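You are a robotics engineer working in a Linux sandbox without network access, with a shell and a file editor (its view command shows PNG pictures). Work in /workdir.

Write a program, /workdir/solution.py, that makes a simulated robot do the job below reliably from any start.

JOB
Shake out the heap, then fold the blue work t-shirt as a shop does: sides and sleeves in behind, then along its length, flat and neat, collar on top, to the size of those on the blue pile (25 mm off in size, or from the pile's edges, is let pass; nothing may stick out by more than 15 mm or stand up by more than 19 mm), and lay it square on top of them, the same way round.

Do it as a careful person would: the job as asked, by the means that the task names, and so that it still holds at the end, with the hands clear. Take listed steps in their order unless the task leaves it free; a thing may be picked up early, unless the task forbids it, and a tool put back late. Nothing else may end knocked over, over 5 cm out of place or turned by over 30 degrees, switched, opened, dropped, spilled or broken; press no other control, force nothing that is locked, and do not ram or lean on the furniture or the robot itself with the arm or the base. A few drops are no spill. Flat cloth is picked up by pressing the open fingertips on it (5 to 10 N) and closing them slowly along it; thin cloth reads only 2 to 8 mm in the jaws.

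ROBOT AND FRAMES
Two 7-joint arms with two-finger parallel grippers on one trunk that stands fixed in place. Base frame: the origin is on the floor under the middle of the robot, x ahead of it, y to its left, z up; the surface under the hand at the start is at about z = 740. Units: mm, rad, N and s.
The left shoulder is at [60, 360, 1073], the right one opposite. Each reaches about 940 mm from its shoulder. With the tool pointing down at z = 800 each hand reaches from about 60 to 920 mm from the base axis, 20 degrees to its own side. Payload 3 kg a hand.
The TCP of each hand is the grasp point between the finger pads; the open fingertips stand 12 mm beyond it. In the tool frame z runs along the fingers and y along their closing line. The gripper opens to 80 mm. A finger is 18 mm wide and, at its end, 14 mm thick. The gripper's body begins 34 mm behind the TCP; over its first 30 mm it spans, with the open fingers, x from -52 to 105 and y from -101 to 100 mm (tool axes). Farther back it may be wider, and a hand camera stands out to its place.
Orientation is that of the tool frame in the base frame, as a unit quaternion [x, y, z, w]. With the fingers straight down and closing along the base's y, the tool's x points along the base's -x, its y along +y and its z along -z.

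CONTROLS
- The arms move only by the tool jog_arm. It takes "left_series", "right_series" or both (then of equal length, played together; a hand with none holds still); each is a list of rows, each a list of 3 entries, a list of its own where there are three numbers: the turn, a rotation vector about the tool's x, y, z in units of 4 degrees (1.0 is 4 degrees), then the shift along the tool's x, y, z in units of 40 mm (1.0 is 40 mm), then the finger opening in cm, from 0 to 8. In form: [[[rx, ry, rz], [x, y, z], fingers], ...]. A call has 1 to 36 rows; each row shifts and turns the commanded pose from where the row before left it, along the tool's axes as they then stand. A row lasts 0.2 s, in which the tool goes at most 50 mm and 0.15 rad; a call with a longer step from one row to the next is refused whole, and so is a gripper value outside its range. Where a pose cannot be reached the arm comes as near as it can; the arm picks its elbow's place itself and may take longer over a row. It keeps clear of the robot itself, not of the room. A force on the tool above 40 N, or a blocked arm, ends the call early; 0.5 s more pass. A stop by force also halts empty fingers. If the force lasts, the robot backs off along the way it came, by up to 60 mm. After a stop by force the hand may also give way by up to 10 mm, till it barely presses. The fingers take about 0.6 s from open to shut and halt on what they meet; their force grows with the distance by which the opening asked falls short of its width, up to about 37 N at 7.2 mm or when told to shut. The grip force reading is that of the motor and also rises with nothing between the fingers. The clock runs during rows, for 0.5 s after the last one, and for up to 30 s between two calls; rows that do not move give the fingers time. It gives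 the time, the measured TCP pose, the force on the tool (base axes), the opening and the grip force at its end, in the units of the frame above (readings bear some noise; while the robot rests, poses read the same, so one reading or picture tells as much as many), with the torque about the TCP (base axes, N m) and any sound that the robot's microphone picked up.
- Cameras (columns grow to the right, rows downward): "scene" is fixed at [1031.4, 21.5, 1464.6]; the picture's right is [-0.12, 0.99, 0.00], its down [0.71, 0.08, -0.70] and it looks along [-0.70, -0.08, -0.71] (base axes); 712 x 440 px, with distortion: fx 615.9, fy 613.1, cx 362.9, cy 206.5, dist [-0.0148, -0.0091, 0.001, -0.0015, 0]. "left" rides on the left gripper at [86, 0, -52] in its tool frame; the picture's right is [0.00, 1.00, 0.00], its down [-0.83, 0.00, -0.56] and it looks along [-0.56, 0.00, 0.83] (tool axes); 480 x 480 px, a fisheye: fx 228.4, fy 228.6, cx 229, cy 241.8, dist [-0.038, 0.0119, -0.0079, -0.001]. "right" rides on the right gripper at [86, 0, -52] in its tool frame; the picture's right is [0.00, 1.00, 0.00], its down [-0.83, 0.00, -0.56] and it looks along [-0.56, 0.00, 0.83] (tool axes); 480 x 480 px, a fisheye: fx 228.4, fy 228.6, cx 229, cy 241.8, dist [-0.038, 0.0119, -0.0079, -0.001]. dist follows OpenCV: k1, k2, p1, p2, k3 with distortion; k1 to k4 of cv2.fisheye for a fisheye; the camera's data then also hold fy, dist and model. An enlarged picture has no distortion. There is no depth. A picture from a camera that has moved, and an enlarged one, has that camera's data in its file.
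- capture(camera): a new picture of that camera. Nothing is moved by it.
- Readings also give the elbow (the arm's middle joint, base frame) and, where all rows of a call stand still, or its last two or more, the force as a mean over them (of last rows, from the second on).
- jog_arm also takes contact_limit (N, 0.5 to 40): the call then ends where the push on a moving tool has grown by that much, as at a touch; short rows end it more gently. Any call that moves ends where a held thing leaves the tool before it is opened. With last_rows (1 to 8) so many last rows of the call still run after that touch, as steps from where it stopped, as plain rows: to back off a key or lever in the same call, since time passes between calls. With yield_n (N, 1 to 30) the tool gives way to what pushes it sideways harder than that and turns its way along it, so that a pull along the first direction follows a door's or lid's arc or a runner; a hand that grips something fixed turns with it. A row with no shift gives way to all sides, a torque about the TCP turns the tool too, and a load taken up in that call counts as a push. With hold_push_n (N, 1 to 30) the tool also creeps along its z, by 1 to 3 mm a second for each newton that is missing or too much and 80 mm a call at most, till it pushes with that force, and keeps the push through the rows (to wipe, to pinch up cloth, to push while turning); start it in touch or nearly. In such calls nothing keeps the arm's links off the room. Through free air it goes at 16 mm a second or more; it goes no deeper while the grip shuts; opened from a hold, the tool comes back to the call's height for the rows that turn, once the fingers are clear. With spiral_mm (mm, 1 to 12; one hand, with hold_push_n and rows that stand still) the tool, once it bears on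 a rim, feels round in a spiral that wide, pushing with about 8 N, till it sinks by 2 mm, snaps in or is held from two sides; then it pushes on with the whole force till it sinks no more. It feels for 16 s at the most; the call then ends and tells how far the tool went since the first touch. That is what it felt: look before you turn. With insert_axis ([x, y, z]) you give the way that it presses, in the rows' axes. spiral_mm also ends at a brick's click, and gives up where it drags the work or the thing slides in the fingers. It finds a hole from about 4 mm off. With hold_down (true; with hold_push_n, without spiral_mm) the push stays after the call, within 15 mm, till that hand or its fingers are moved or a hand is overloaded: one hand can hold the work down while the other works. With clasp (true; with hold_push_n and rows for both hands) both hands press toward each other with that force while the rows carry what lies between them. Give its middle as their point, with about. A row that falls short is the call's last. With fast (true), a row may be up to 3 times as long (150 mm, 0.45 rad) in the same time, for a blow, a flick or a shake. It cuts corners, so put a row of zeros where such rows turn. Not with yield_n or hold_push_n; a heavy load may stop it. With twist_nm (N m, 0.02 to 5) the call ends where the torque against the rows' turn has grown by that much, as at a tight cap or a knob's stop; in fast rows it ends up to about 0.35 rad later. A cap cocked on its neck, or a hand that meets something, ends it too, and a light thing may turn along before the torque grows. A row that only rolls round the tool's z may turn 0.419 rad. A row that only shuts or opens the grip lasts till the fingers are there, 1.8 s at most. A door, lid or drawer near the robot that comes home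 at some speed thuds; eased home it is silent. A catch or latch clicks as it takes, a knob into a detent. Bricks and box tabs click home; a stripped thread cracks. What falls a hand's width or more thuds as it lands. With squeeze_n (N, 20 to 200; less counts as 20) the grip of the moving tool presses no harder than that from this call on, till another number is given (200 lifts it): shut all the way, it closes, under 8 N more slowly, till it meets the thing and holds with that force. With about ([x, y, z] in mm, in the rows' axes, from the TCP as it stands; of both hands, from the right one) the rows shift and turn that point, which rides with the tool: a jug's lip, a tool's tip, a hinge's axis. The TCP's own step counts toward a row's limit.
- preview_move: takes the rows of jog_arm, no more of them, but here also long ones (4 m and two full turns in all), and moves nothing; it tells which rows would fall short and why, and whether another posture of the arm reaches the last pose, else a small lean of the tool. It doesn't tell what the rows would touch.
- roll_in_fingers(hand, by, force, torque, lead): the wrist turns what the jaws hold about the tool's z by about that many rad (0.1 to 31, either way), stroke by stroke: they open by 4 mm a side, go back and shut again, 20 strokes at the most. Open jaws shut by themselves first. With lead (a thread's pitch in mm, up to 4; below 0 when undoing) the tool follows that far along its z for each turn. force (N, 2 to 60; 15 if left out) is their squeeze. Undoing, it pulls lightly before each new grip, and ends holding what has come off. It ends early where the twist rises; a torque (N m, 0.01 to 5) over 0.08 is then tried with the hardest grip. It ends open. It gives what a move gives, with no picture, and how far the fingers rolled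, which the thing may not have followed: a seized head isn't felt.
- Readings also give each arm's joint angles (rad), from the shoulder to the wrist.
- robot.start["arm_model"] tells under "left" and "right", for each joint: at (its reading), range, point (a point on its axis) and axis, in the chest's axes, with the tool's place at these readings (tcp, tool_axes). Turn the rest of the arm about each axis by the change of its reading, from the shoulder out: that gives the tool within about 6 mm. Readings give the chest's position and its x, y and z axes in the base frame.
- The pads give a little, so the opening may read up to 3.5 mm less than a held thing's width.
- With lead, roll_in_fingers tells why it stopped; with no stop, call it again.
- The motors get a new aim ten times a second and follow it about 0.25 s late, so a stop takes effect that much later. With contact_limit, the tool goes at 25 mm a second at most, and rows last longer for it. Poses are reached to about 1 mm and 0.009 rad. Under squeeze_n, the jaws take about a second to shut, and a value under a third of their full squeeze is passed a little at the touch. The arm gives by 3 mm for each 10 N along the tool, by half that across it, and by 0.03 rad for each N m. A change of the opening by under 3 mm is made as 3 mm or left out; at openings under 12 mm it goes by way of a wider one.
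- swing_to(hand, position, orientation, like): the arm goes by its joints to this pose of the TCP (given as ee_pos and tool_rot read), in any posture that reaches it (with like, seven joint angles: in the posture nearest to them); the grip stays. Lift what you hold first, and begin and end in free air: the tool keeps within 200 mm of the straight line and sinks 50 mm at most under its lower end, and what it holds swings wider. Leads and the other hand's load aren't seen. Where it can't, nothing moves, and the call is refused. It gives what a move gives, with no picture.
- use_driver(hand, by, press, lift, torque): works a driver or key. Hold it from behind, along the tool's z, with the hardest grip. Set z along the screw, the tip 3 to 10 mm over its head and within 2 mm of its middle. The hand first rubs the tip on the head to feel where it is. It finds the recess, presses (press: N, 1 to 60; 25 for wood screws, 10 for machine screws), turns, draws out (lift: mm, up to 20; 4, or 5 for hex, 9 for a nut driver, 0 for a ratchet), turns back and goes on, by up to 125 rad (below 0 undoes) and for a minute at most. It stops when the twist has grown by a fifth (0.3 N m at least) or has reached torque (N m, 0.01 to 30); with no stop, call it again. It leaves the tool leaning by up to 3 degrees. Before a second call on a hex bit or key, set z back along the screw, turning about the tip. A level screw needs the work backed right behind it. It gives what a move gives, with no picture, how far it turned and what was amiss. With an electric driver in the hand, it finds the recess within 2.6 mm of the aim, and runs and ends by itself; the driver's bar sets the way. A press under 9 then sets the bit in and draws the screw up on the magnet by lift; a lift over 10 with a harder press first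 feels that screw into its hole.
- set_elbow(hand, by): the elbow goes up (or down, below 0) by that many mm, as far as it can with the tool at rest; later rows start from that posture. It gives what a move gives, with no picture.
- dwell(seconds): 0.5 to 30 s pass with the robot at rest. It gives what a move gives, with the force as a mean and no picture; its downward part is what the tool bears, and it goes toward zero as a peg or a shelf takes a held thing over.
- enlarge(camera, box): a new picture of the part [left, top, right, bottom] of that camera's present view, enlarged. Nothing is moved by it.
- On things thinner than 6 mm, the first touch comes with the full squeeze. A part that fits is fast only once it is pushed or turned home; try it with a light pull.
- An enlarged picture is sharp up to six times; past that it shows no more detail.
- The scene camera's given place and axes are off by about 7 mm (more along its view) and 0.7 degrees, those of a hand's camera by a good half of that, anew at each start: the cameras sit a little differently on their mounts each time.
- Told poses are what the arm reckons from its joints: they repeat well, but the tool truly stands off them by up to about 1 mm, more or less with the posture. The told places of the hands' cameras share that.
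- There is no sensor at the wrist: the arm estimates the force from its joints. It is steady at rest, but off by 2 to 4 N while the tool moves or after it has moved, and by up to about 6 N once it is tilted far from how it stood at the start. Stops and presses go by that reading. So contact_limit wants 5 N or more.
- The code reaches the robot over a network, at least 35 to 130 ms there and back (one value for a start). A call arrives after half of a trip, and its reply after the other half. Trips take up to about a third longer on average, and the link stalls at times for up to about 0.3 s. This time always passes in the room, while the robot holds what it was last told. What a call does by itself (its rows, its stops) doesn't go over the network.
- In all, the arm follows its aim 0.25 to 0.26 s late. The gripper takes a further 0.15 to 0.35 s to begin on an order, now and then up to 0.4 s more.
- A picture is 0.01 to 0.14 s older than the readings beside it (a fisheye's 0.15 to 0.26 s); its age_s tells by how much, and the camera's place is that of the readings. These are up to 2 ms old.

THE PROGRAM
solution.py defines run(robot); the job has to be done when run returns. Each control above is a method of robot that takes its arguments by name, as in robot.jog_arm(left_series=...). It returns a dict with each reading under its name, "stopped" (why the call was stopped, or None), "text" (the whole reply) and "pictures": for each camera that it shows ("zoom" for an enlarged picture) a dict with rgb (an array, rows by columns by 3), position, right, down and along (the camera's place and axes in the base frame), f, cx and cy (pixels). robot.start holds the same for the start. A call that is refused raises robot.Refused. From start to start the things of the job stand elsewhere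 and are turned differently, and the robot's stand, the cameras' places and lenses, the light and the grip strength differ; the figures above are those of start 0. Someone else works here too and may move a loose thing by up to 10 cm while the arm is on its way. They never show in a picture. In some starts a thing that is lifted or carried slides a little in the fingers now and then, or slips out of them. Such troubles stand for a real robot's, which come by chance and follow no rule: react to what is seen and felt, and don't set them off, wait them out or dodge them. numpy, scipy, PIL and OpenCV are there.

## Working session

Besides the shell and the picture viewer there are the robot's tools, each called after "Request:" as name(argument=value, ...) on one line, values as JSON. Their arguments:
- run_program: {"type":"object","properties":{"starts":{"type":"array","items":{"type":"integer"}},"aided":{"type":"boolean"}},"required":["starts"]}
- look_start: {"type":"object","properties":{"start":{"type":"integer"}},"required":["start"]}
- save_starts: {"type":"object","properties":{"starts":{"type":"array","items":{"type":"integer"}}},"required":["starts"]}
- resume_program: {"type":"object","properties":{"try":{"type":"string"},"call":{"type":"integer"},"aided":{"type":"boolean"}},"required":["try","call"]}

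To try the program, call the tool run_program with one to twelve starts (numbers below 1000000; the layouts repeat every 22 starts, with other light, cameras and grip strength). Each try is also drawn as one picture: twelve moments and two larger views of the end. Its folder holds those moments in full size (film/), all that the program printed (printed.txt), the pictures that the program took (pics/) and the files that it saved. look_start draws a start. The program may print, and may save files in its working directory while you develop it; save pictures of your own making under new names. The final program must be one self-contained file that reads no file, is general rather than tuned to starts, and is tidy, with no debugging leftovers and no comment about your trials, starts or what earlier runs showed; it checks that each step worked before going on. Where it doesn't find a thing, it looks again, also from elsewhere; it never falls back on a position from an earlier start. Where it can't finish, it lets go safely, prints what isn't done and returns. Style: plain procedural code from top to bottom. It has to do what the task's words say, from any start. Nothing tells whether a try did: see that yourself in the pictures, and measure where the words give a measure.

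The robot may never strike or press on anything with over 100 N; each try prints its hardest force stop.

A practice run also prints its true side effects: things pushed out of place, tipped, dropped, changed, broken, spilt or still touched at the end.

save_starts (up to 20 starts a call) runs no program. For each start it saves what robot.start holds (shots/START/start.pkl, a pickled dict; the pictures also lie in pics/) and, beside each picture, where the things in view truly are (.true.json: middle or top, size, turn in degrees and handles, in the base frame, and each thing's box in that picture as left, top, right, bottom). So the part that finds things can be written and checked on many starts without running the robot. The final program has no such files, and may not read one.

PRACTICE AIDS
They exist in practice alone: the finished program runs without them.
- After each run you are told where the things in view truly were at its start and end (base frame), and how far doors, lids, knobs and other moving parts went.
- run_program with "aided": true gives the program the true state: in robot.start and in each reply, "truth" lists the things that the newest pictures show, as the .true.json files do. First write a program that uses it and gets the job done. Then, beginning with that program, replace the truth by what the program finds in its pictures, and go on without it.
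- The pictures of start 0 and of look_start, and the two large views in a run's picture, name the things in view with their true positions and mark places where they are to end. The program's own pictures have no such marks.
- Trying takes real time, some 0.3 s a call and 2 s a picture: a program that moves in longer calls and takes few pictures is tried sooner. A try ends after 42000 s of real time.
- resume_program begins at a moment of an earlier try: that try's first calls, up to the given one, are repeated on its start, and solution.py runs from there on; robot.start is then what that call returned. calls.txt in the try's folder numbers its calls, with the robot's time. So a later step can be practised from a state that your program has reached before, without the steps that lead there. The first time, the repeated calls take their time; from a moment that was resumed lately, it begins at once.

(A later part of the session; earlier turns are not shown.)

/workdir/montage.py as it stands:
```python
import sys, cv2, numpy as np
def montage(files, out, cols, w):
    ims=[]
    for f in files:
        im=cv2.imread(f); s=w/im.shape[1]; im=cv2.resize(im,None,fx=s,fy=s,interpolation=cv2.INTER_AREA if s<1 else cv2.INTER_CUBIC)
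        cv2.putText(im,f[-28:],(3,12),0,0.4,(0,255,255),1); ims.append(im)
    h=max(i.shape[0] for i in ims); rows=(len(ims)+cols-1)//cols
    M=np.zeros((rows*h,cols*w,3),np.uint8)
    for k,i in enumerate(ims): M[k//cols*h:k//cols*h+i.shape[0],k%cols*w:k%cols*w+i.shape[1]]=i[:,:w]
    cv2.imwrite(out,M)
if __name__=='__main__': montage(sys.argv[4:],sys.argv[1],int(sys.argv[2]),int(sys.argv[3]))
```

View /workdir/m.png

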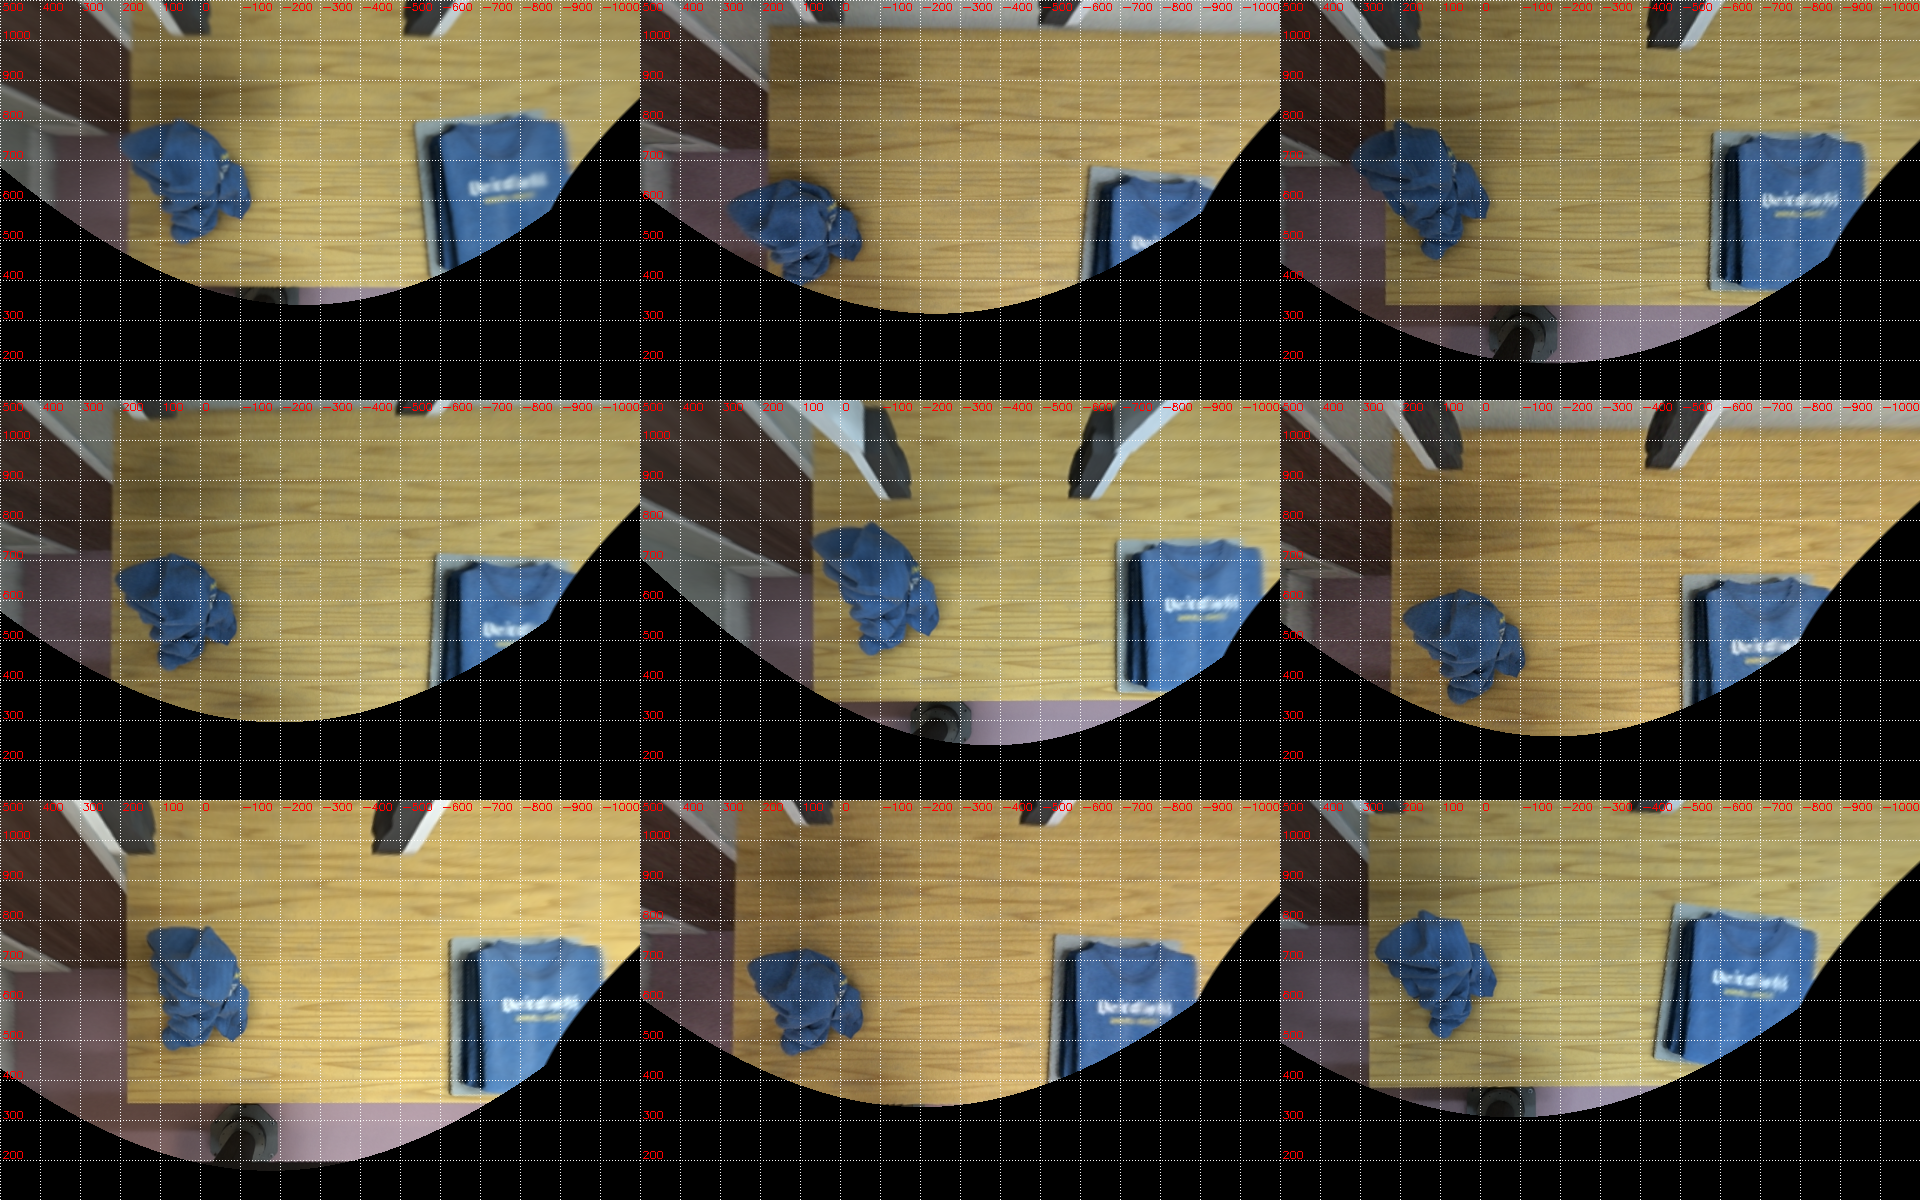

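```bash
cd /workdir; cat > lib0.py <<'E'
import time
import numpy as np, cv2
from scipy.spatial.transform import Rotation as Rot, Slerp
S = {}
HANDS = ("left", "right")
def begin(robot):
    S["robot"] = robot; S["last"] = robot.start; S["t0"]=time.time()
    S["grip"] = {h: (8.0 if robot.start[h+"_grip_width"]>70 else 0.0 if robot.start[h+"_grip_width"]<15 else robot.start[h+"_grip_width"]/10) for h in HANDS}
def pose(h):
    r = S["last"]; return np.array(r[h+"_ee_pos"], float), Rot.from_quat(r[h+"_tool_rot"])
def down(yaw=0.0, pitch=0.0, roll=0.0):
    """yaw about z; pitch>0 points the fingers forward (+x); roll>0 points them to +y"""
    return Rot.from_euler("z", yaw, degrees=True)*Rot.from_euler("x", roll, degrees=True)*Rot.from_euler("y", -pitch, degrees=True)*Rot.from_quat([0,1,0,0])
def rows_for(h, path, start=None):
    p, R = start or pose(h); rows=[]
    for q, Q, g in path:
        rows.append([list(map(float,(R.inv()*Q).as_rotvec(degrees=True)/4)), list(map(float,R.inv().apply(np.asarray(q,float)-p)/40)), float(g)])
        p, R = np.asarray(q,float), Q
    return rows
def play(paths, **kw):
    n = max(len(v) for v in paths.values())
    rows = {h: rows_for(h, v+[v[-1]]*(n-len(v))) for h, v in paths.items()}
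    for i in range(0, n, 36):
        r = S["robot"].jog_arm(**{h+"_series": v[i:i+36] for h, v in rows.items()}, **kw)
        S["last"] = r
        if r["stopped"]:
            print("STOPPED", r["stopped"]); break
    for h, v in paths.items(): S["grip"][h] = v[-1][2]
    return r
def line(p, R, q, Q, g, n):
    sl = Slerp([0,1], Rot.concatenate([R,Q]))
    return [(p+(np.asarray(q,float)-p)*t, sl(t), g) for t in np.arange(1,n+1)/n]
def move(step=45, turn=0.14, hold=0, kw={}, **goals):
    """goals: hand=(pos, rot[, grip]) or list of them"""
    goals = {h: (v if isinstance(v, list) else [v]) for h, v in goals.items()}
    cur = {h: pose(h)+(S["grip"][h],) for h in goals}; paths = {h: [] for h in goals}
    for k in range(max(len(v) for v in goals.values())):
        nxt = {}
        for h, v in goals.items():
            w = v[min(k, len(v)-1)]
            nxt[h] = (cur[h][0] if w[0] is None else np.asarray(w[0], float), cur[h][1] if w[1] is None else w[1], w[2] if len(w)>2 else cur[h][2])
        n = max(max(1, int(np.ceil(np.linalg.norm(nxt[h][0]-cur[h][0])/step)), int(np.ceil((cur[h][1].inv()*nxt[h][1]).magnitude()/turn))) for h in goals)
        for h in goals: paths[h] += line(cur[h][0], cur[h][1], nxt[h][0], nxt[h][1], nxt[h][2], n)
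        cur = nxt
    for h in goals: paths[h] += [paths[h][-1]]*hold
    r = play(paths, **kw)
    for h in goals:
        p, R = pose(h)
        e = np.linalg.norm(p-cur[h][0]); a = np.degrees((R.inv()*cur[h][1]).magnitude())
        if e > 4 or a > 2: print("  off", h, np.round(p-cur[h][0]), round(a,1))
    return r
def grip(**g):
    return play({h: [pose(h)+(v,)]*1 for h, v in g.items()})
def cap(c):
    r = S["robot"].capture(camera=c); S["last"] = r if "left_ee_pos" in r else S["last"]
    return r["pictures"][c]
def rep(tag=""):
    r = S["last"]
    print(f"[{tag}] t={r['time']:.1f} wall={time.time()-S['t0']:.0f}", *[f"{h[0]}: p={r[h+'_ee_pos']} F={r[h+'_force']} w={r[h+'_grip_width']}" for h in HANDS], flush=True)
    for t in r.get("truth", []): print("    truth", {k: v for k, v in t.items() if k not in ("box","name")})
E
cat > exp.py <<'E'
def run(robot):
    begin(robot); rep("start")
    r=move(left=([500,200,1100],down(0)), right=([560,-700,1050],down(0,-20)))
    print(r["text"]); print(r.keys(), r.get("pictures",{}).keys()); rep("m")
    cap("right"); rep("cap")
    r=robot.enlarge(camera="right", box=[120,120,360,360]); print(r["text"]); print({k:v for k,v in r["pictures"]["zoom"].items() if k!="rgb"}, r["pictures"]["zoom"]["rgb"].shape); rep("enl")
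    move(right=([600,-700,900],down(0,34))); cap("right"); rep("m")
    move(right=([650,-200,950],down(0,0,35))); cap("right"); rep("m")
    move(right=([600,-300,1100],down(0)),left=([649,0,950],down(0))); cap("left"); rep("m")
    move(left=([649,0,800],down(0))); cap("left"); rep("m")
    grip(left=0); rep("g"); cap("left")
    move(left=([600,0,1400],down(0,45))); cap("scene"); rep("m")
    move(right=([600,-450,1000],down(90,70))); cap("right"); rep("m")
E
cat lib0.py exp.py > solution.py
```

```text
(no output)
```

Request:
run_program(starts=[0], aided=true)

```text
start 0: the program ran to its end; ended at 25 s after 17 calls; force stops 0; side effects: tee shirt is still touched; picture: runs/004_start0/film.png
truly, at the start (base frame, mm): blue work t-shirt middle [649.0, -9.0, 784.0], its own corners (two of the hem, then the upper outer ends) [[631.0, 84.0, 744.0], [669.0, -18.0, 742.0], [513.0, 58.0, 752.0], [702.0, 65.0, 741.0]], the middle of its top edge [628.0, -123.0, 744.0], 12% lying open
truly, at the end (base frame, mm): blue work t-shirt middle [636.0, 1.0, 1234.0], its own corners (two of the hem, then the upper outer ends) [[602.0, 37.0, 1178.0], [664.0, 14.0, 1254.0], [591.0, -40.0, 998.0], [655.0, 65.0, 1053.0]], the middle of its top edge [699.0, -42.0, 1074.0], 8% lying open; folded blue t-shirt middle [619.0, -714.0, 777.0], turned -83.0 degrees; folded blue t-shirt middle [634.0, -700.0, 757.0], turned -85.0 degrees; shirt board middle [625.0, -709.0, 744.0], turned -84.0 degrees
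'centre': [649.0, -9.0, 784.0], 'corners': [[495.0, 41.0, 747.0], [556.0, -104.0, 742.0], [730.0, -65.0, 802.0], [712.0, 87.0, 743.0]], 'top_z': 885.0, 'own_corners': [[631.0, 84.0, 744.0], [669.0, -18.0, 742.0], [513.0, 58.0, 752.0], [702.0, 65.0, 741.0]], 'lies_open': 0.12, 'neck': [628.0, -123.0, 744.0]}
[m] t=12.9 wall=18 l: p=[648.9, -1.0, 802.0] F=[0.0, 1.1, 2.9] w=80.0 r: p=[599.0, -303.0, 1098.8] F=[-1.5, -0.5, 0.9] w=80.0
    truth {'centre': [649.0, -9.0, 772.0], 'corners': [[495.0, 41.0, 747.0], [555.0, -105.0, 742.0], [734.0, -64.0, 793.0], [716.0, 90.0, 778.0]], 'top_z': 846.0, 'own_corners': [[631.0, 85.0, 743.0], [669.0, -18.0, 742.0], [513.0, 58.0, 752.0], [703.0, 65.0, 741.0]], 'lies_open': 0.12, 'neck': [628.0, -124.0, 743.0]}
[g] t=18.6 wall=91 l: p=[649.1, -0.4, 800.2] F=[0.3, 1.1, 1.5] w=7.4 r: p=[599.3, -303.0, 1098.7] F=[-1.6, -0.4, 0.6] w=80.0
    truth {'centre': [649.0, -9.0, 773.0], 'corners': [[495.0, 41.0, 747.0], [586.0, -127.0, 748.0], [735.0, -62.0, 791.0], [712.0, 88.0, 742.0]], 'top_z': 845.0, 'own_corners': [[630.0, 86.0, 744.0], [669.0, -19.0, 741.0], [513.0, 58.0, 752.0], [703.0, 66.0, 741.0]], 'lies_open': 0.12, 'neck': [627.0, -125.0, 743.0]}
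[m] t=22.0 wall=139 l: p=[601.1, -1.2, 1400.3] F=[0.2, -1.5, -1.8] w=7.4 r: p=[599.5, -302.9, 1098.6] F=[-0.5, -0.8, 0.6] w=80.0
    truth {'centre': [636.0, 0.0, 1233.0], 'corners': [[542.0, 0.0, 1348.0], [700.0, -79.0, 1059.0], [763.0, 15.0, 1085.0], [608.0, 108.0, 1171.0]], 'top_z': 1432.0, 'own_corners': [[599.0, 43.0, 1177.0], [663.0, 13.0, 1253.0], [590.0, -43.0, 998.0], [654.0, 65.0, 1053.0]], 'lies_open': 0.09, 'neck': [696.0, -49.0, 1073.0]}
[m] t=25.4 wall=186 l: p=[600.9, -0.7, 1400.3] F=[-0.7, -0.9, -1.3] w=7.4 r: p=[598.7, -450.1, 1000.4] F=[-0.3, -1.0, 3.0] w=80.0
    truth {'centre': [636.0, 1.0, 1234.0], 'corners': [[542.0, 1.0, 1347.0], [678.0, -77.0, 1033.0], [765.0, 15.0, 1087.0], [604.0, 102.0, 1168.0]], 'top_z': 1432.0, 'own_corners': [[600.0, 36.0, 1177.0], [664.0, 14.0, 1254.0], [591.0, -41.0, 998.0], [656.0, 65.0, 1053.0]], 'lies_open': 0.08, 'neck': [699.0, -42.0, 1074.0]}
    truth {'centre': [619.0, -714.0, 777.0], 'size': [286.0, 372.0, 20.0], 'yaw': -83.0, 'tilt': 0, 'foot_top_z': [768.0, 787.0]}
    truth {'centre': [634.0, -700.0, 757.0], 'size': [286.0, 372.0, 20.0], 'yaw': -85.0, 'tilt': 0, 'foot_top_z': [744.0, 770.0]}
    truth {'centre': [625.0, -709.0, 744.0], 'size': [320.0, 390.0, 8.0], 'yaw': -84.0, 'tilt': 0, 'foot_top_z': [740.0, 748.0]}
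```

```bash
cd /workdir; ls -R runs/004_start0; cat runs/004_start0/calls.txt | cut -c1-200; head -c 5000 runs/004_start0/printed.txt; python3 montage.py m.png 4 480 runs/004_start0/pics/*.png
```

```text
runs/004_start0:
calls.txt
film
film.png
pics
printed.txt
solution.py

runs/004_start0/film:
00_0s.png
01_0s.png
02_6s.png
03_6s.png
04_12s.png
05_12s.png
06_19s.png
07_19s.png
08_22s.png
09_22s.png
10_25s.png
11_25s.png

runs/004_start0/pics:
000_left.json
000_left.png
000_right.json
000_right.png
000_scene.json
000_scene.png
002_right.json
002_right.png
003_zoom.json
003_zoom.png
006_right.json
006_right.png
008_right.json
008_right.png
011_left.json
011_left.png
013_left.json
013_left.png
016_left.json
016_left.png
018_scene.json
018_scene.png
020_right.json
020_right.png
1 3.3 s jog_arm
2 3.4 s capture
3 3.4 s enlarge
4 5.6 s jog_arm
5 5.7 s capture
6 8.8 s jog_arm
7 8.8 s capture
8 11.6 s jog_arm
9 11.6 s capture
10 12.9 s jog_arm
11 13.0 s capture
12 18.6 s jog_arm
13 18.6 s capture
14 22.0 s jog_arm
15 22.0 s capture
16 25.4 s jog_arm
17 25.4 s capture
[start] t=0.0 wall=0 l: p=[572.2, 204.8, 1060.1] F=[0.0, 0.0, 0.0] w=80.0 r: p=[634.0, -259.8, 1066.3] F=[0.0, 0.0, 0.0] w=80.0
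    truth {'centre': [649.0, -9.0, 784.0], 'corners': [[495.0, 41.0, 747.0], [556.0, -104.0, 742.0], [730.0, -65.0, 802.0], [712.0, 87.0, 743.0]], 'top_z': 885.0, 'own_corners': [[631.0, 84.0, 744.0], [669.0, -18.0, 742.0], [513.0, 58.0, 752.0], [702.0, 65.0, 741.0]], 'lies_open': 0.12, 'neck': [628.0, -123.0, 744.0]}
time: 3.3
left_ee_pos: [500.1, 199.6, 1100.0]
left_tool_rot: [-0.001, 1.0, 0.0, 0.0]
left_force: [0.0, 0.7, -0.6]
left_ft_torque: [-0.04, 0.08, 0.02]
left_grip_width: 80.0
left_grip_force: 0.2
left_joint angles: [0.215, -0.262, 0.126, 2.279, 0.035, 1.122, 0.323]
left_elbow: [55.1, 350.1, 1398.9]
right_ee_pos: [560.0, -699.5, 1049.9]
right_tool_rot: [-0.001, 0.985, 0.0, -0.172]
right_force: [-1.3, -1.6, 1.1]
right_ft_torque: [0.1, -0.28, 0.11]
right_grip_width: 80.0
right_grip_force: 0.0
right_joint angles: [-0.337, 0.382, -0.241, 1.58, -0.098, 1.482, -0.553]
right_elbow: [234.8, -442.2, 1335.9]
left joints allow a turn about the tool's z of: [4.014, -1.745]
right joints allow a turn about the tool's z of: [3.316, -3.142]
chest position: [-0.0, 0.1, 1073.0]
chest axes: [[1.0, 0.0, 0.0], [0.0, 1.0, 0.0], [0.0, 0.0, 1.0]]
dict_keys(['stopped', 'text', 'time', 'left_ee_pos', 'left_tool_rot', 'left_force', 'left_ft_torque', 'left_grip_width', 'left_grip_force', 'left_joint angles', 'left_elbow', 'right_ee_pos', 'right_tool_rot', 'right_force', 'right_ft_torque', 'right_grip_width', 'right_grip_force', 'right_joint angles', 'right_elbow', "left joints allow a turn about the tool's z of", "right joints allow a turn about the tool's z of", 'chest position', 'chest axes', 'truth', 'pictures']) dict_keys([])
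[m] t=3.3 wall=2 l: p=[500.1, 199.6, 1100.0] F=[0.0, 0.7, -0.6] w=80.0 r: p=[560.0, -699.5, 1049.9] F=[-1.3, -1.6, 1.1] w=80.0
    truth {'centre': [649.0, -9.0, 784.0], 'corners': [[495.0, 41.0, 747.0], [556.0, -104.0, 742.0], [730.0, -65.0, 802.0], [712.0, 87.0, 743.0]], 'top_z': 885.0, 'own_corners': [[631.0, 84.0, 744.0], [669.0, -18.0, 742.0], [513.0, 58.0, 752.0], [702.0, 65.0, 741.0]], 'lies_open': 0.12, 'neck': [628.0, -123.0, 744.0]}
    truth {'centre': [619.0, -714.0, 777.0], 'size': [286.0, 372.0, 20.0], 'yaw': -83.0, 'tilt': 0, 'foot_top_z': [768.0, 787.0]}
    truth {'centre': [634.0, -700.0, 757.0], 'size': [286.0, 372.0, 20.0], 'yaw': -85.0, 'tilt': 0, 'foot_top_z': [744.0, 770.0]}
    truth {'centre': [625.0, -709.0, 744.0], 'size': [320.0, 390.0, 8.0], 'yaw': -84.0, 'tilt': 0, 'foot_top_z': [740.0, 748.0]}
[cap] t=3.3 wall=2 l: p=[500.1, 199.6, 1100.0] F=[0.0, 0.7, -0.6] w=80.0 r: p=[560.0, -699.5, 1049.9] F=[-1.3, -1.6, 1.1] w=80.0
    truth {'centre': [649.0, -9.0, 784.0], 'corners': [[495.0, 41.0, 747.0], [556.0, -104.0, 742.0], [730.0, -65.0, 802.0], [712.0, 87.0, 743.0]], 'top_z': 885.0, 'own_corners': [[631.0, 84.0, 744.0], [669.0, -18.0, 742.0], [513.0, 58.0, 752.0], [702.0, 65.0, 741.0]], 'lies_open': 0.12, 'neck': [628.0, -123.0, 744.0]}
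    truth {'centre': [619.0, -714.0, 777.0], 'size': [286.0, 372.0, 20.0], 'yaw': -83.0, 'tilt': 0, 'foot_top_z': [768.0, 787.0]}
    truth {'centre': [634.0, -700.0, 757.0], 'size': [286.0, 372.0, 20.0], 'yaw': -85.0, 'tilt': 0, 'foot_top_z': [744.0, 770.0]}
    truth {'centre': [625.0, -709.0, 744.0], 'size': [320.0, 390.0, 8.0], 'yaw': -84.0, 'tilt': 0, 'foot_top_z': [740.0, 748.0]}
1.53 times; it has an f, cx and cy of its own
{'position': array([ 496.2, -698.8, 1127.7]), 'right': array([-2.2e-03,  1.0e+00, -5.0e-04]), 'down': array([0.969 , 0.0022, 0.2472]), 'along': array([ 2.472e-01,  1.000e-04, -9.690e-01]), 'f': 349.0, 'cx': 212.0, 'cy': 244.5, 'age_s': 0.222} (480, 480, 3)
[enl] t=3.3 wall=3 l: p=[500.1, 199.6, 1100.0] F=[0.0, 0.7, -0.6] w=80.0 r: p=[560.0, -699.5, 1049.9] F=[-1.3, -1.6, 1.1] w=80.0
    truth {'centre': [649.0, -9.0, 784.0], 'corners': [[495.0, 41.0, 747.0], [556.0, -104.0, 742.0], [730.0, -65.0, 802.0], [712.0, 87.0, 743.0]], 'top_z': 885.0, 'own_corners': [[631.0, 84.0, 744.0], [669.0, -18.0, 742.0], [513.0, 58.0, 752.0], [702.0, 65.0, 741.0]], 'lies_open': 0.12, 'neck': [628.0, -123.0, 744.0]}
    truth {'centre': [619.0, -714.0, 777.0], 'size': [286.0, 372.0, 20.0], 'yaw': -83.0, 'tilt': 0, 'foot_top_z': [768.0, 787.0]}
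    truth {'centre': [634.0, -700.0, 757.0], 'size': [286.0, 372.0, 20.0], 'yaw': -85.0, 'tilt': 0, 'foot_top_z': [744.0, 770.0]}
    truth {'centre': [625.0, -709.0, 744.0], 'size': [320.0, 390.0, 8.0], 'yaw': -84.0, 'tilt': 0, 'foot_top_z': [740.0, 748.0]}
[m] t=5.6 wall=4 l: p=[500.1, 199.5, 1100.1] F=[-0.9, 1.1, 0.7] w=80.0 r: p=[600.1, -700.3, 900.6] F=[-0.7, -0.1, 0.2] w=80.0
    truth {'centre': [649.0, -9.0, 784.0], 'corners': [[495.0, 41.0, 747.0], [556.0, -104.0, 742.0], [730.0, -65.0, 802.0], [712.0, 87.0, 743.0]], 'top_z': 885.0, 'own_corners': [[631.0, 84.0, 744.0], [669.0, -18.0, 742.0], [513.0, 58.0, 752.0], [702.0, 65.0, 741.0]], 'lies_open': 0.12, 'ne
```

View /workdir/runs/004_start0/film.png

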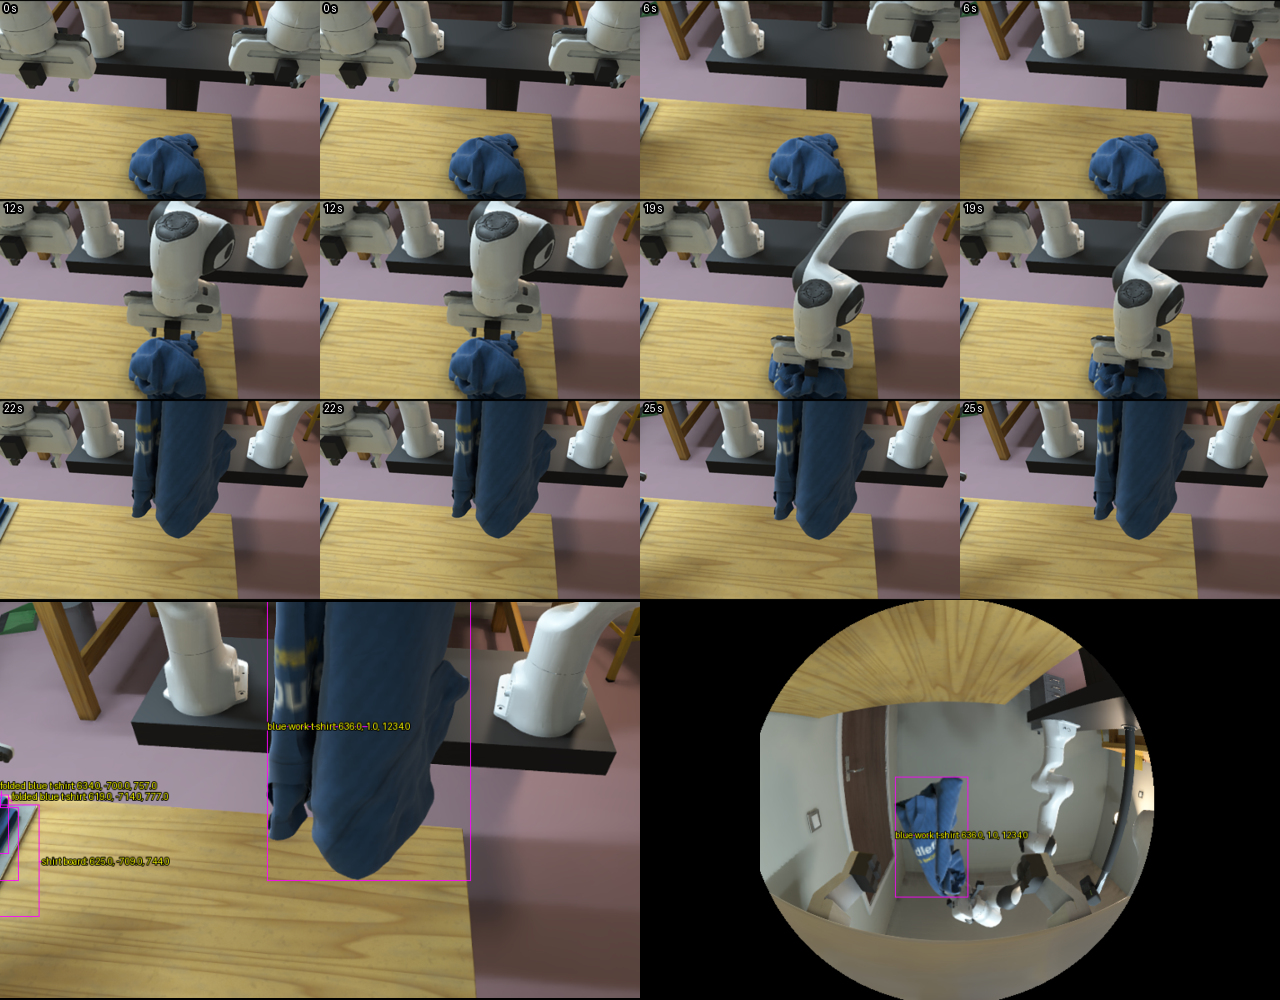

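View /workdir/m.png

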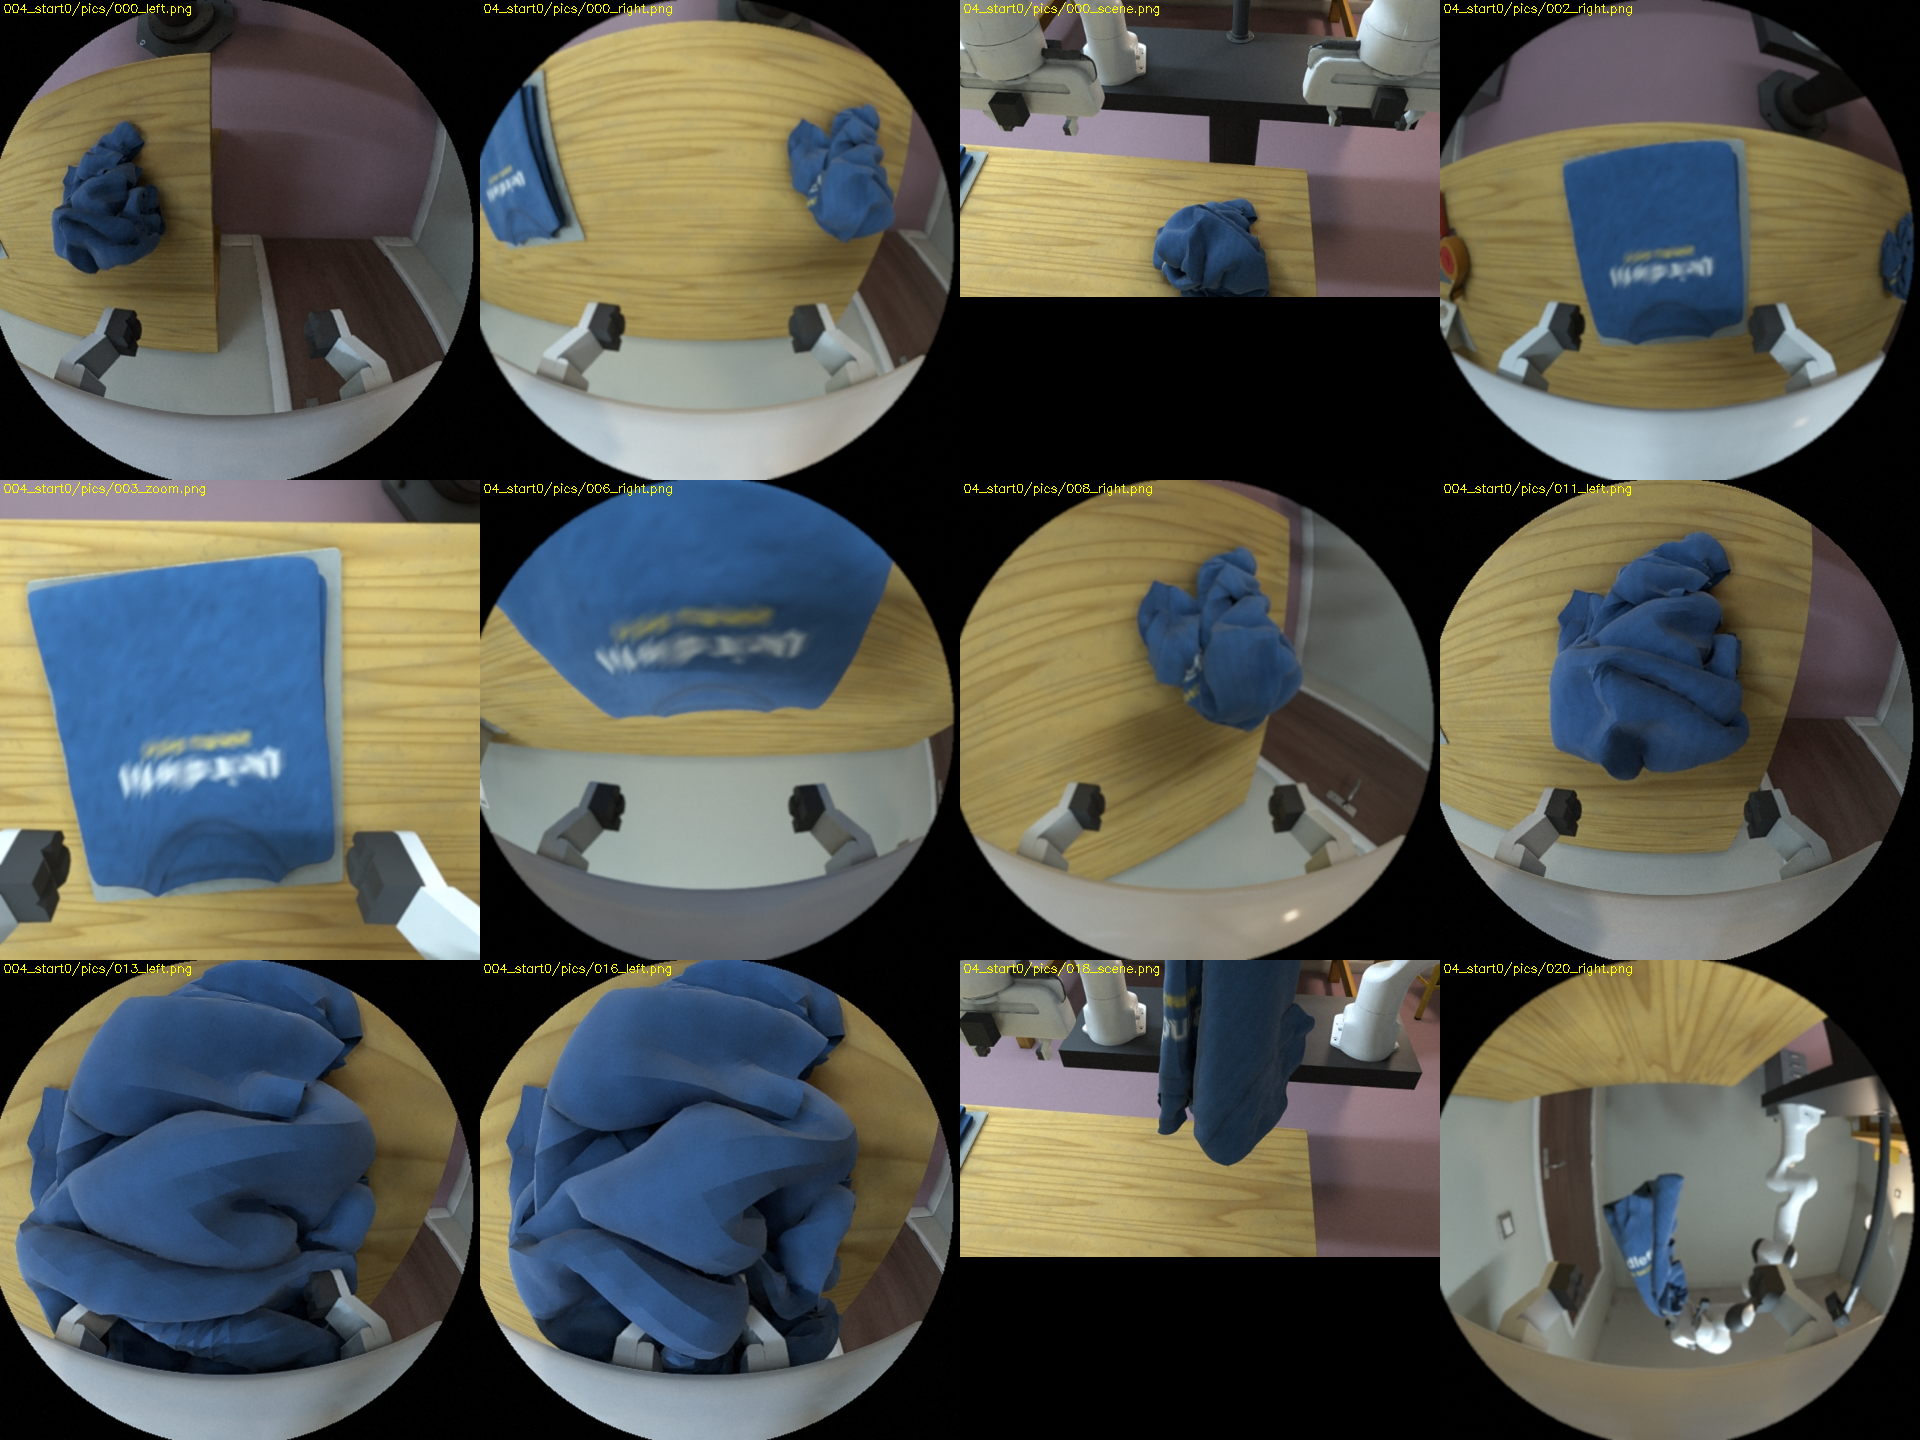

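```bash
cd /workdir; which gcc cc g++ clang tcc; python3 -m pip list 2>/dev/null | head -40; grep -E "^\[" runs/004_start0/printed.txt | cut -c1-200; lscpu | grep -E "Model name|MHz|Flags" | cut -c1-300
```

```text
[start] t=0.0 wall=0 l: p=[572.2, 204.8, 1060.1] F=[0.0, 0.0, 0.0] w=80.0 r: p=[634.0, -259.8, 1066.3] F=[0.0, 0.0, 0.0] w=80.0
[m] t=3.3 wall=2 l: p=[500.1, 199.6, 1100.0] F=[0.0, 0.7, -0.6] w=80.0 r: p=[560.0, -699.5, 1049.9] F=[-1.3, -1.6, 1.1] w=80.0
[cap] t=3.3 wall=2 l: p=[500.1, 199.6, 1100.0] F=[0.0, 0.7, -0.6] w=80.0 r: p=[560.0, -699.5, 1049.9] F=[-1.3, -1.6, 1.1] w=80.0
[enl] t=3.3 wall=3 l: p=[500.1, 199.6, 1100.0] F=[0.0, 0.7, -0.6] w=80.0 r: p=[560.0, -699.5, 1049.9] F=[-1.3, -1.6, 1.1] w=80.0
[m] t=5.6 wall=4 l: p=[500.1, 199.5, 1100.1] F=[-0.9, 1.1, 0.7] w=80.0 r: p=[600.1, -700.3, 900.6] F=[-0.7, -0.1, 0.2] w=80.0
[m] t=8.8 wall=6 l: p=[500.2, 199.8, 1100.0] F=[-0.7, 0.9, 0.8] w=80.0 r: p=[650.0, -198.7, 949.8] F=[-0.2, -0.4, 0.7] w=80.0
[m] t=11.6 wall=8 l: p=[648.3, -0.2, 949.9] F=[-0.6, 0.4, 0.6] w=80.0 r: p=[599.8, -303.0, 1098.5] F=[-1.6, -1.2, 1.1] w=80.0
[m] t=12.9 wall=18 l: p=[648.9, -1.0, 802.0] F=[0.0, 1.1, 2.9] w=80.0 r: p=[599.0, -303.0, 1098.8] F=[-1.5, -0.5, 0.9] w=80.0
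[g] t=18.6 wall=91 l: p=[649.1, -0.4, 800.2] F=[0.3, 1.1, 1.5] w=7.4 r: p=[599.3, -303.0, 1098.7] F=[-1.6, -0.4, 0.6] w=80.0
[m] t=22.0 wall=139 l: p=[601.1, -1.2, 1400.3] F=[0.2, -1.5, -1.8] w=7.4 r: p=[599.5, -302.9, 1098.6] F=[-0.5, -0.8, 0.6] w=80.0
[m] t=25.4 wall=186 l: p=[600.9, -0.7, 1400.3] F=[-0.7, -0.9, -1.3] w=7.4 r: p=[598.7, -450.1, 1000.4] F=[-0.3, -1.0, 3.0] w=80.0which: no gcc in (/usr/local/sbin:/usr/local/bin:/usr/sbin:/usr/bin:/sbin:/bin)
which: no cc in (/usr/local/sbin:/usr/local/bin:/usr/sbin:/usr/bin:/sbin:/bin)
which: no g++ in (/usr/local/sbin:/usr/local/bin:/usr/sbin:/usr/bin:/sbin:/bin)
which: no clang in (/usr/local/sbin:/usr/local/bin:/usr/sbin:/usr/bin:/sbin:/bin)
which: no tcc in (/usr/local/sbin:/usr/local/bin:/usr/sbin:/usr/bin:/sbin:/bin)
bash: lscpu: command not found
```

View /workdir/runs/004_start0/pics/020_right.png

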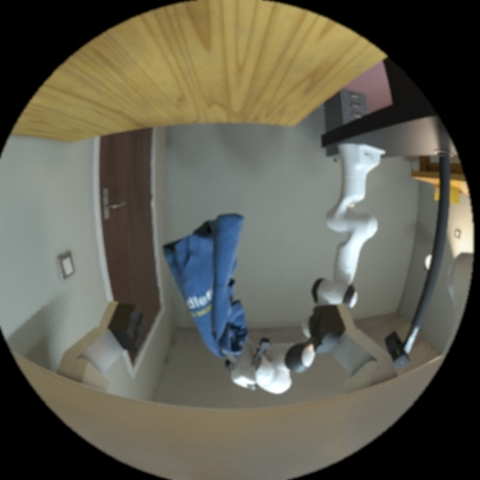

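```bash
cd /workdir; cat > kin.py <<'E'
import pickle, numpy as np
from scipy.spatial.transform import Rotation as Rot
from lib0 import down
ST=pickle.load(open('/workdir/shots/0/start.pkl','rb')); AM=ST['arm_model']
def rod(a,t):
    K=np.array([[0,-a[2],a[1]],[a[2],0,-a[0]],[-a[1],a[0],0]]); return np.eye(3)+np.sin(t)*K+(1-np.cos(t))*K@K
def fk(h,q):
    m=AM[h]; R=np.eye(3); t=np.array([0,0,1073.]); pts=[];axs=[]
    for a,p,d in zip(np.array(m['axis']),np.array(m['point']),np.asarray(q)-m['at']):
        a=a/np.linalg.norm(a)
        pts.append(R@p+t); axs.append(R@a); Q=rod(a,d); t=t+R@(p-Q@p); R=R@Q
    return R@m['tcp']+t, R@np.array(m['tool_axes']).T, np.array(pts), np.array(axs)
def ik(h,p,R,q,it=40):
    q=np.array(q,float); rng=np.array(AM[h]['range']); R=R.as_matrix(); q0=np.array([0.1,0,0.1,2,0,1.1,0.2])
    for i in range(it):
        t,Q,pts,axs=fk(h,q)
        e=np.r_[(np.asarray(p)-t)/300,Rot.from_matrix(R@Q.T).as_rotvec()]
        if np.abs(e).max()<1e-3 and i>2: break
        J=np.vstack([np.cross(axs,t-pts).T/300,axs.T])
        free=np.ones(7)
        for _ in range(2):
            Jf=J*free; Ji=Jf.T@np.linalg.inv(Jf@Jf.T+1e-3*np.eye(6))
            mid=rng.mean(1); g=-0.05*((q-mid)/(rng[:,1]-mid))**5
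            dq=Ji@e+(np.eye(7)-Ji@Jf)@(g*free)
            free=free*~(((q<=rng[:,0])&(dq<0))|((q>=rng[:,1])&(dq>0)))
        q=np.clip(q+dq*min(1,0.3/np.abs(dq).max()),rng[:,0],rng[:,1])
    return q,np.linalg.norm(e[:3])*300,np.degrees(np.linalg.norm(e[3:]))
def track(h,goals,q=None,verbose=True):
    from lib0 import line
    q=np.array(AM[h]['at']) if q is None else q; out=[]
    for p,R in goals:
        t,Q,_,_=fk(h,q); Q=Rot.from_matrix(Q); worst=0
        n=int(max(np.linalg.norm(t-p)/80,(Q.inv()*R).magnitude()/0.25))+1
        for a,b,_ in line(t,Q,p,R,0,n):
            q,e,r=ik(h,a,b,q,15); worst=max(worst,e+3*r)
        q,e,r=ik(h,p,R,q)
        out.append((e,r,worst))
        if verbose: print(h,np.round(p),'err',round(e,1),round(r,1),'worst',round(worst),np.round(q,2),'elbow',np.round(fk(h,q)[2][3]))
    return q,out
E
python3 -c "
from kin import *
print(fk('right',[-0.337, 0.382, -0.241, 1.58, -0.098, 1.482, -0.553])[0])
track('left',[([500,50,750],down(0)),([500,50,1200],down(0,30)),([520,0,1550],down(0,80)),([520,0,1700],down(-35,90)),([500,0,1800],down(-35,110)),([500,0,1900],down(-35,130))])
track('right',[([500,-300,900],down(40,30)),([500,-100,850],down(45,80)),([520,0,830],down(45,90)),([520,0,1000],down(45,90)),([520,0,1700],down(35,90))])
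track('right',[([500,-300,900],down(40,30)),([450,-300,900],down(90,60)),([520,-100,900],down(90,90)),([520,0,1000],down(90,90))])
"
```

```text
[ 559.68063986 -699.58377425 1050.2315027 ]
left [500  50 750] err 0.0 0.0 worst 0 [ 0.46  0.59  0.13  2.21 -0.2   0.35  0.76] elbow [ 274.  242. 1290.]
left [ 500   50 1200] err 0.0 0.0 worst 0 [ 0.57 -0.3   0.11  2.2  -0.39  0.86  0.88] elbow [  42.  360. 1399.]
left [ 520    0 1550] err 0.0 0.0 worst 0 [ 0.39 -0.24  0.36  1.61 -1.06  0.83  1.14] elbow [  50.  333. 1398.]
left [ 520    0 1700] err 0.0 0.0 worst 0 [ 0.67 -0.1  -0.01  1.3  -0.14  0.38  0.13] elbow [  99.  330. 1396.]
left [ 500    0 1800] err 0.0 0.0 worst 0 [ 0.66  0.11  0.01  0.91 -0.26  0.21  0.23] elbow [ 153.  287. 1377.]
left [ 500    0 1900] err 66.0 1.5 worst 72 [ 0.68  0.47 -0.12  0.31  0.01  0.1   0.08] elbow [ 235.  232. 1317.]
right [ 500 -300  900] err 0.0 0.0 worst 0 [ 0.28 -0.02 -0.06  2.66  1.46  0.23 -1.88] elbow [ 135. -344. 1390.]
right [ 500 -100  850] err 0.0 0.0 worst 0 [ 0.37  0.36  0.03  2.62  2.74  1.25 -3.09] elbow [ 235. -289. 1339.]
right [520   0 830] err 0.0 0.0 worst 0 [ 0.28  0.63  0.28  2.4   2.86  1.4  -3.26] elbow [ 294. -270. 1282.]
right [ 520    0 1000] err 0.1 0.0 worst 0 [-0.79  0.57  1.35  2.48  2.86  0.93 -3.54] elbow [ 247. -435. 1330.]
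right [ 520    0 1700] err 55.5 10.5 worst 87 [-2.13 -0.12  2.86  0.72  2.86 -0.58 -2.9 ] elbow [ 141. -274. 1378.]
right [ 500 -300  900] err 0.0 0.0 worst 0 [ 0.28 -0.02 -0.06  2.66  1.46  0.23 -1.88] elbow [ 135. -344. 1390.]
right [ 450 -300  900] err 0.0 0.0 worst 0 [ 0.06  0.11 -0.29  2.58  1.15  1.23 -2.67] elbow [ 174. -376. 1379.]
right [ 520 -100  900] err 0.0 0.0 worst 0 [ 0.16  0.49 -0.04  2.3   1.7   1.54 -2.78] elbow [ 279. -328. 1313.]
right [ 520    0 1000] err 0.0 0.0 worst 0 [ 0.29  0.28  0.07  2.3   1.86  1.37 -2.6 ] elbow [ 217. -308. 1354.]
```

```bash
cd /workdir; cat >> lib0.py <<'E'
def truth():
    for t in S["last"].get("truth", []):
        if t["name"].startswith("blue work"): S["truth"]=t
    return S["truth"]
def rep(tag=""):
    r = S["last"]
    print(f"[{tag}] t={r['time']:.1f} wall={time.time()-S['t0']:.0f}", *[f"{h[0]}: p={np.round(r[h+'_ee_pos']).astype(int).tolist()} F={r[h+'_force']} w={r[h+'_grip_width']}" for h in HANDS], flush=True)
    for t in r.get("truth", []):
        if t["name"].startswith("blue work"): print("     own", np.array(t["own_corners"]).astype(int).tolist(), "neck", t["neck"], "top", t["top_z"], "open", t["lies_open"], {k:v for k,v in t.items() if k not in ("name","own_corners","neck","top_z","lies_open","corners","centre","box")} or "")
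FAST=dict(step=110, turn=0.33, kw=dict(fast=True))
def shut(hs, frm=8.0, n=5, hold=3):
    return play({h: [pose(h)+(float(g),) for g in list(np.linspace(frm,0,n+1)[1:])+[0]*hold] for h in hs})
def aim(h, cam_at, target, up=(0,0,-1)):
    """tool pose that puts the hand's camera at cam_at looking at target; picture down is toward -up"""
    a=np.asarray(target,float)-cam_at; a/=np.linalg.norm(a); d=-np.asarray(up,float); d-=a*(d@a); d/=np.linalg.norm(d); r=np.cross(d,a)
    T=np.array([[0,1,0],[-0.828,0,-0.561],[-0.561,0,0.828]]).T
    R=Rot.from_matrix(np.array([r,d,a]).T@T.T)
    return np.asarray(cam_at,float)-R.apply([86,0,-52]), R
E
cat > exp.py <<'E'
def run(robot):
    begin(robot); rep("start")
    key=int(robot.start["pictures"]["scene"]["position"][0])
    own=np.array(truth()["own_corners"])
    if key==865:
        p=np.array(truth()["neck"])+[0,15,0]; yaw=-80
    else:
        p=own[2]+[5,0,0]; yaw=0
    move(left=[([p[0],p[1],960],down(yaw),6)], right=([500,-550,1100],down(0,0,60)))
    move(left=([p[0],p[1],790],None)); move(left=([p[0],p[1],751],None),step=15); rep("down"); cap("left")
    r=shut(["left"],6); rep("shut"); cap("left")
    move(left=[([520,0,1100],down(-20,20)),([520,0,1500],down(-35,70)),([510,0,1760],down(-35,100))], step=70, turn=0.3, kw=dict(fast=True)); rep("up")
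    cap("right"); cap("scene")
    move(left=[([510,0,1680],None),([510,0,1760],None)]*3, hold=2, **FAST); rep("shaken"); cap("right"); cap("scene")
    if key==1031:
        move(left=[([520,-100,1700],None),([520,100,1450],down(-30,70))], right=([520,-300,1000],down(0,0,20)), step=70, turn=0.3, kw=dict(fast=True)); rep("laid"); cap("right"); cap("scene")
    elif key==768:
        move(left=[([520,0,1760],down(0,100))], **FAST); cap("right"); rep("turn")
        move(left=[([520,0,1760],down(-80,100))], **FAST); cap("right"); rep("turn")
E
cat lib0.py exp.py > solution.py; python3 -c "
from kin import *
track('right',[([500,-550,1100],down(0,0,60)),([520,-300,1000],down(0,0,20))])
track('left',[([628,-108,750],down(-80)),([520,0,1100],down(-20,20)),([520,0,1500],down(-35,70)),([510,0,1760],down(-35,100)),([520,0,1760],down(0,100)),([520,0,1760],down(-80,100))])
"
```

```text
right [ 500 -550 1100] err 0.0 0.0 worst 0 [-0.4   0.17 -0.35  1.91  0.77  1.87 -0.85] elbow [ 169. -436. 1371.]
right [ 520 -300 1000] err 0.0 0.0 worst 0 [-0.02 -0.15  0.05  2.45  0.47  0.89 -0.28] elbow [  94. -356. 1398.]
left [ 628 -108  750] err 0.0 0.0 worst 0 [ 0.48  1.06  0.29  1.29 -0.34  0.83 -0.54] elbow [ 329.  195. 1157.]
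left [ 520    0 1100] err 0.0 0.0 worst 0 [ 0.43 -0.07  0.25  2.17 -0.15  0.71  0.43] elbow [ 105.  317. 1394.]
left [ 520    0 1500] err 0.0 0.0 worst 0 [ 0.52 -0.33  0.13  1.88 -0.02  0.37  0.07] elbow [  34.  363. 1399.]
left [ 510    0 1760] err 0.0 0.0 worst 0 [ 0.46  0.    0.21  1.09 -0.19  0.31  0.17] elbow [ 126.  308. 1389.]
left [ 520    0 1760] err 0.0 0.0 worst 0 [ 0.66  0.21  0.26  0.71 -1.31  0.92  0.86] elbow [ 160.  256. 1366.]
left [ 520    0 1760] err 0.0 0.0 worst 0 [ 0.21  0.28  0.45  0.61  1.06  0.92 -0.82] elbow [ 208.  292. 1356.]
```

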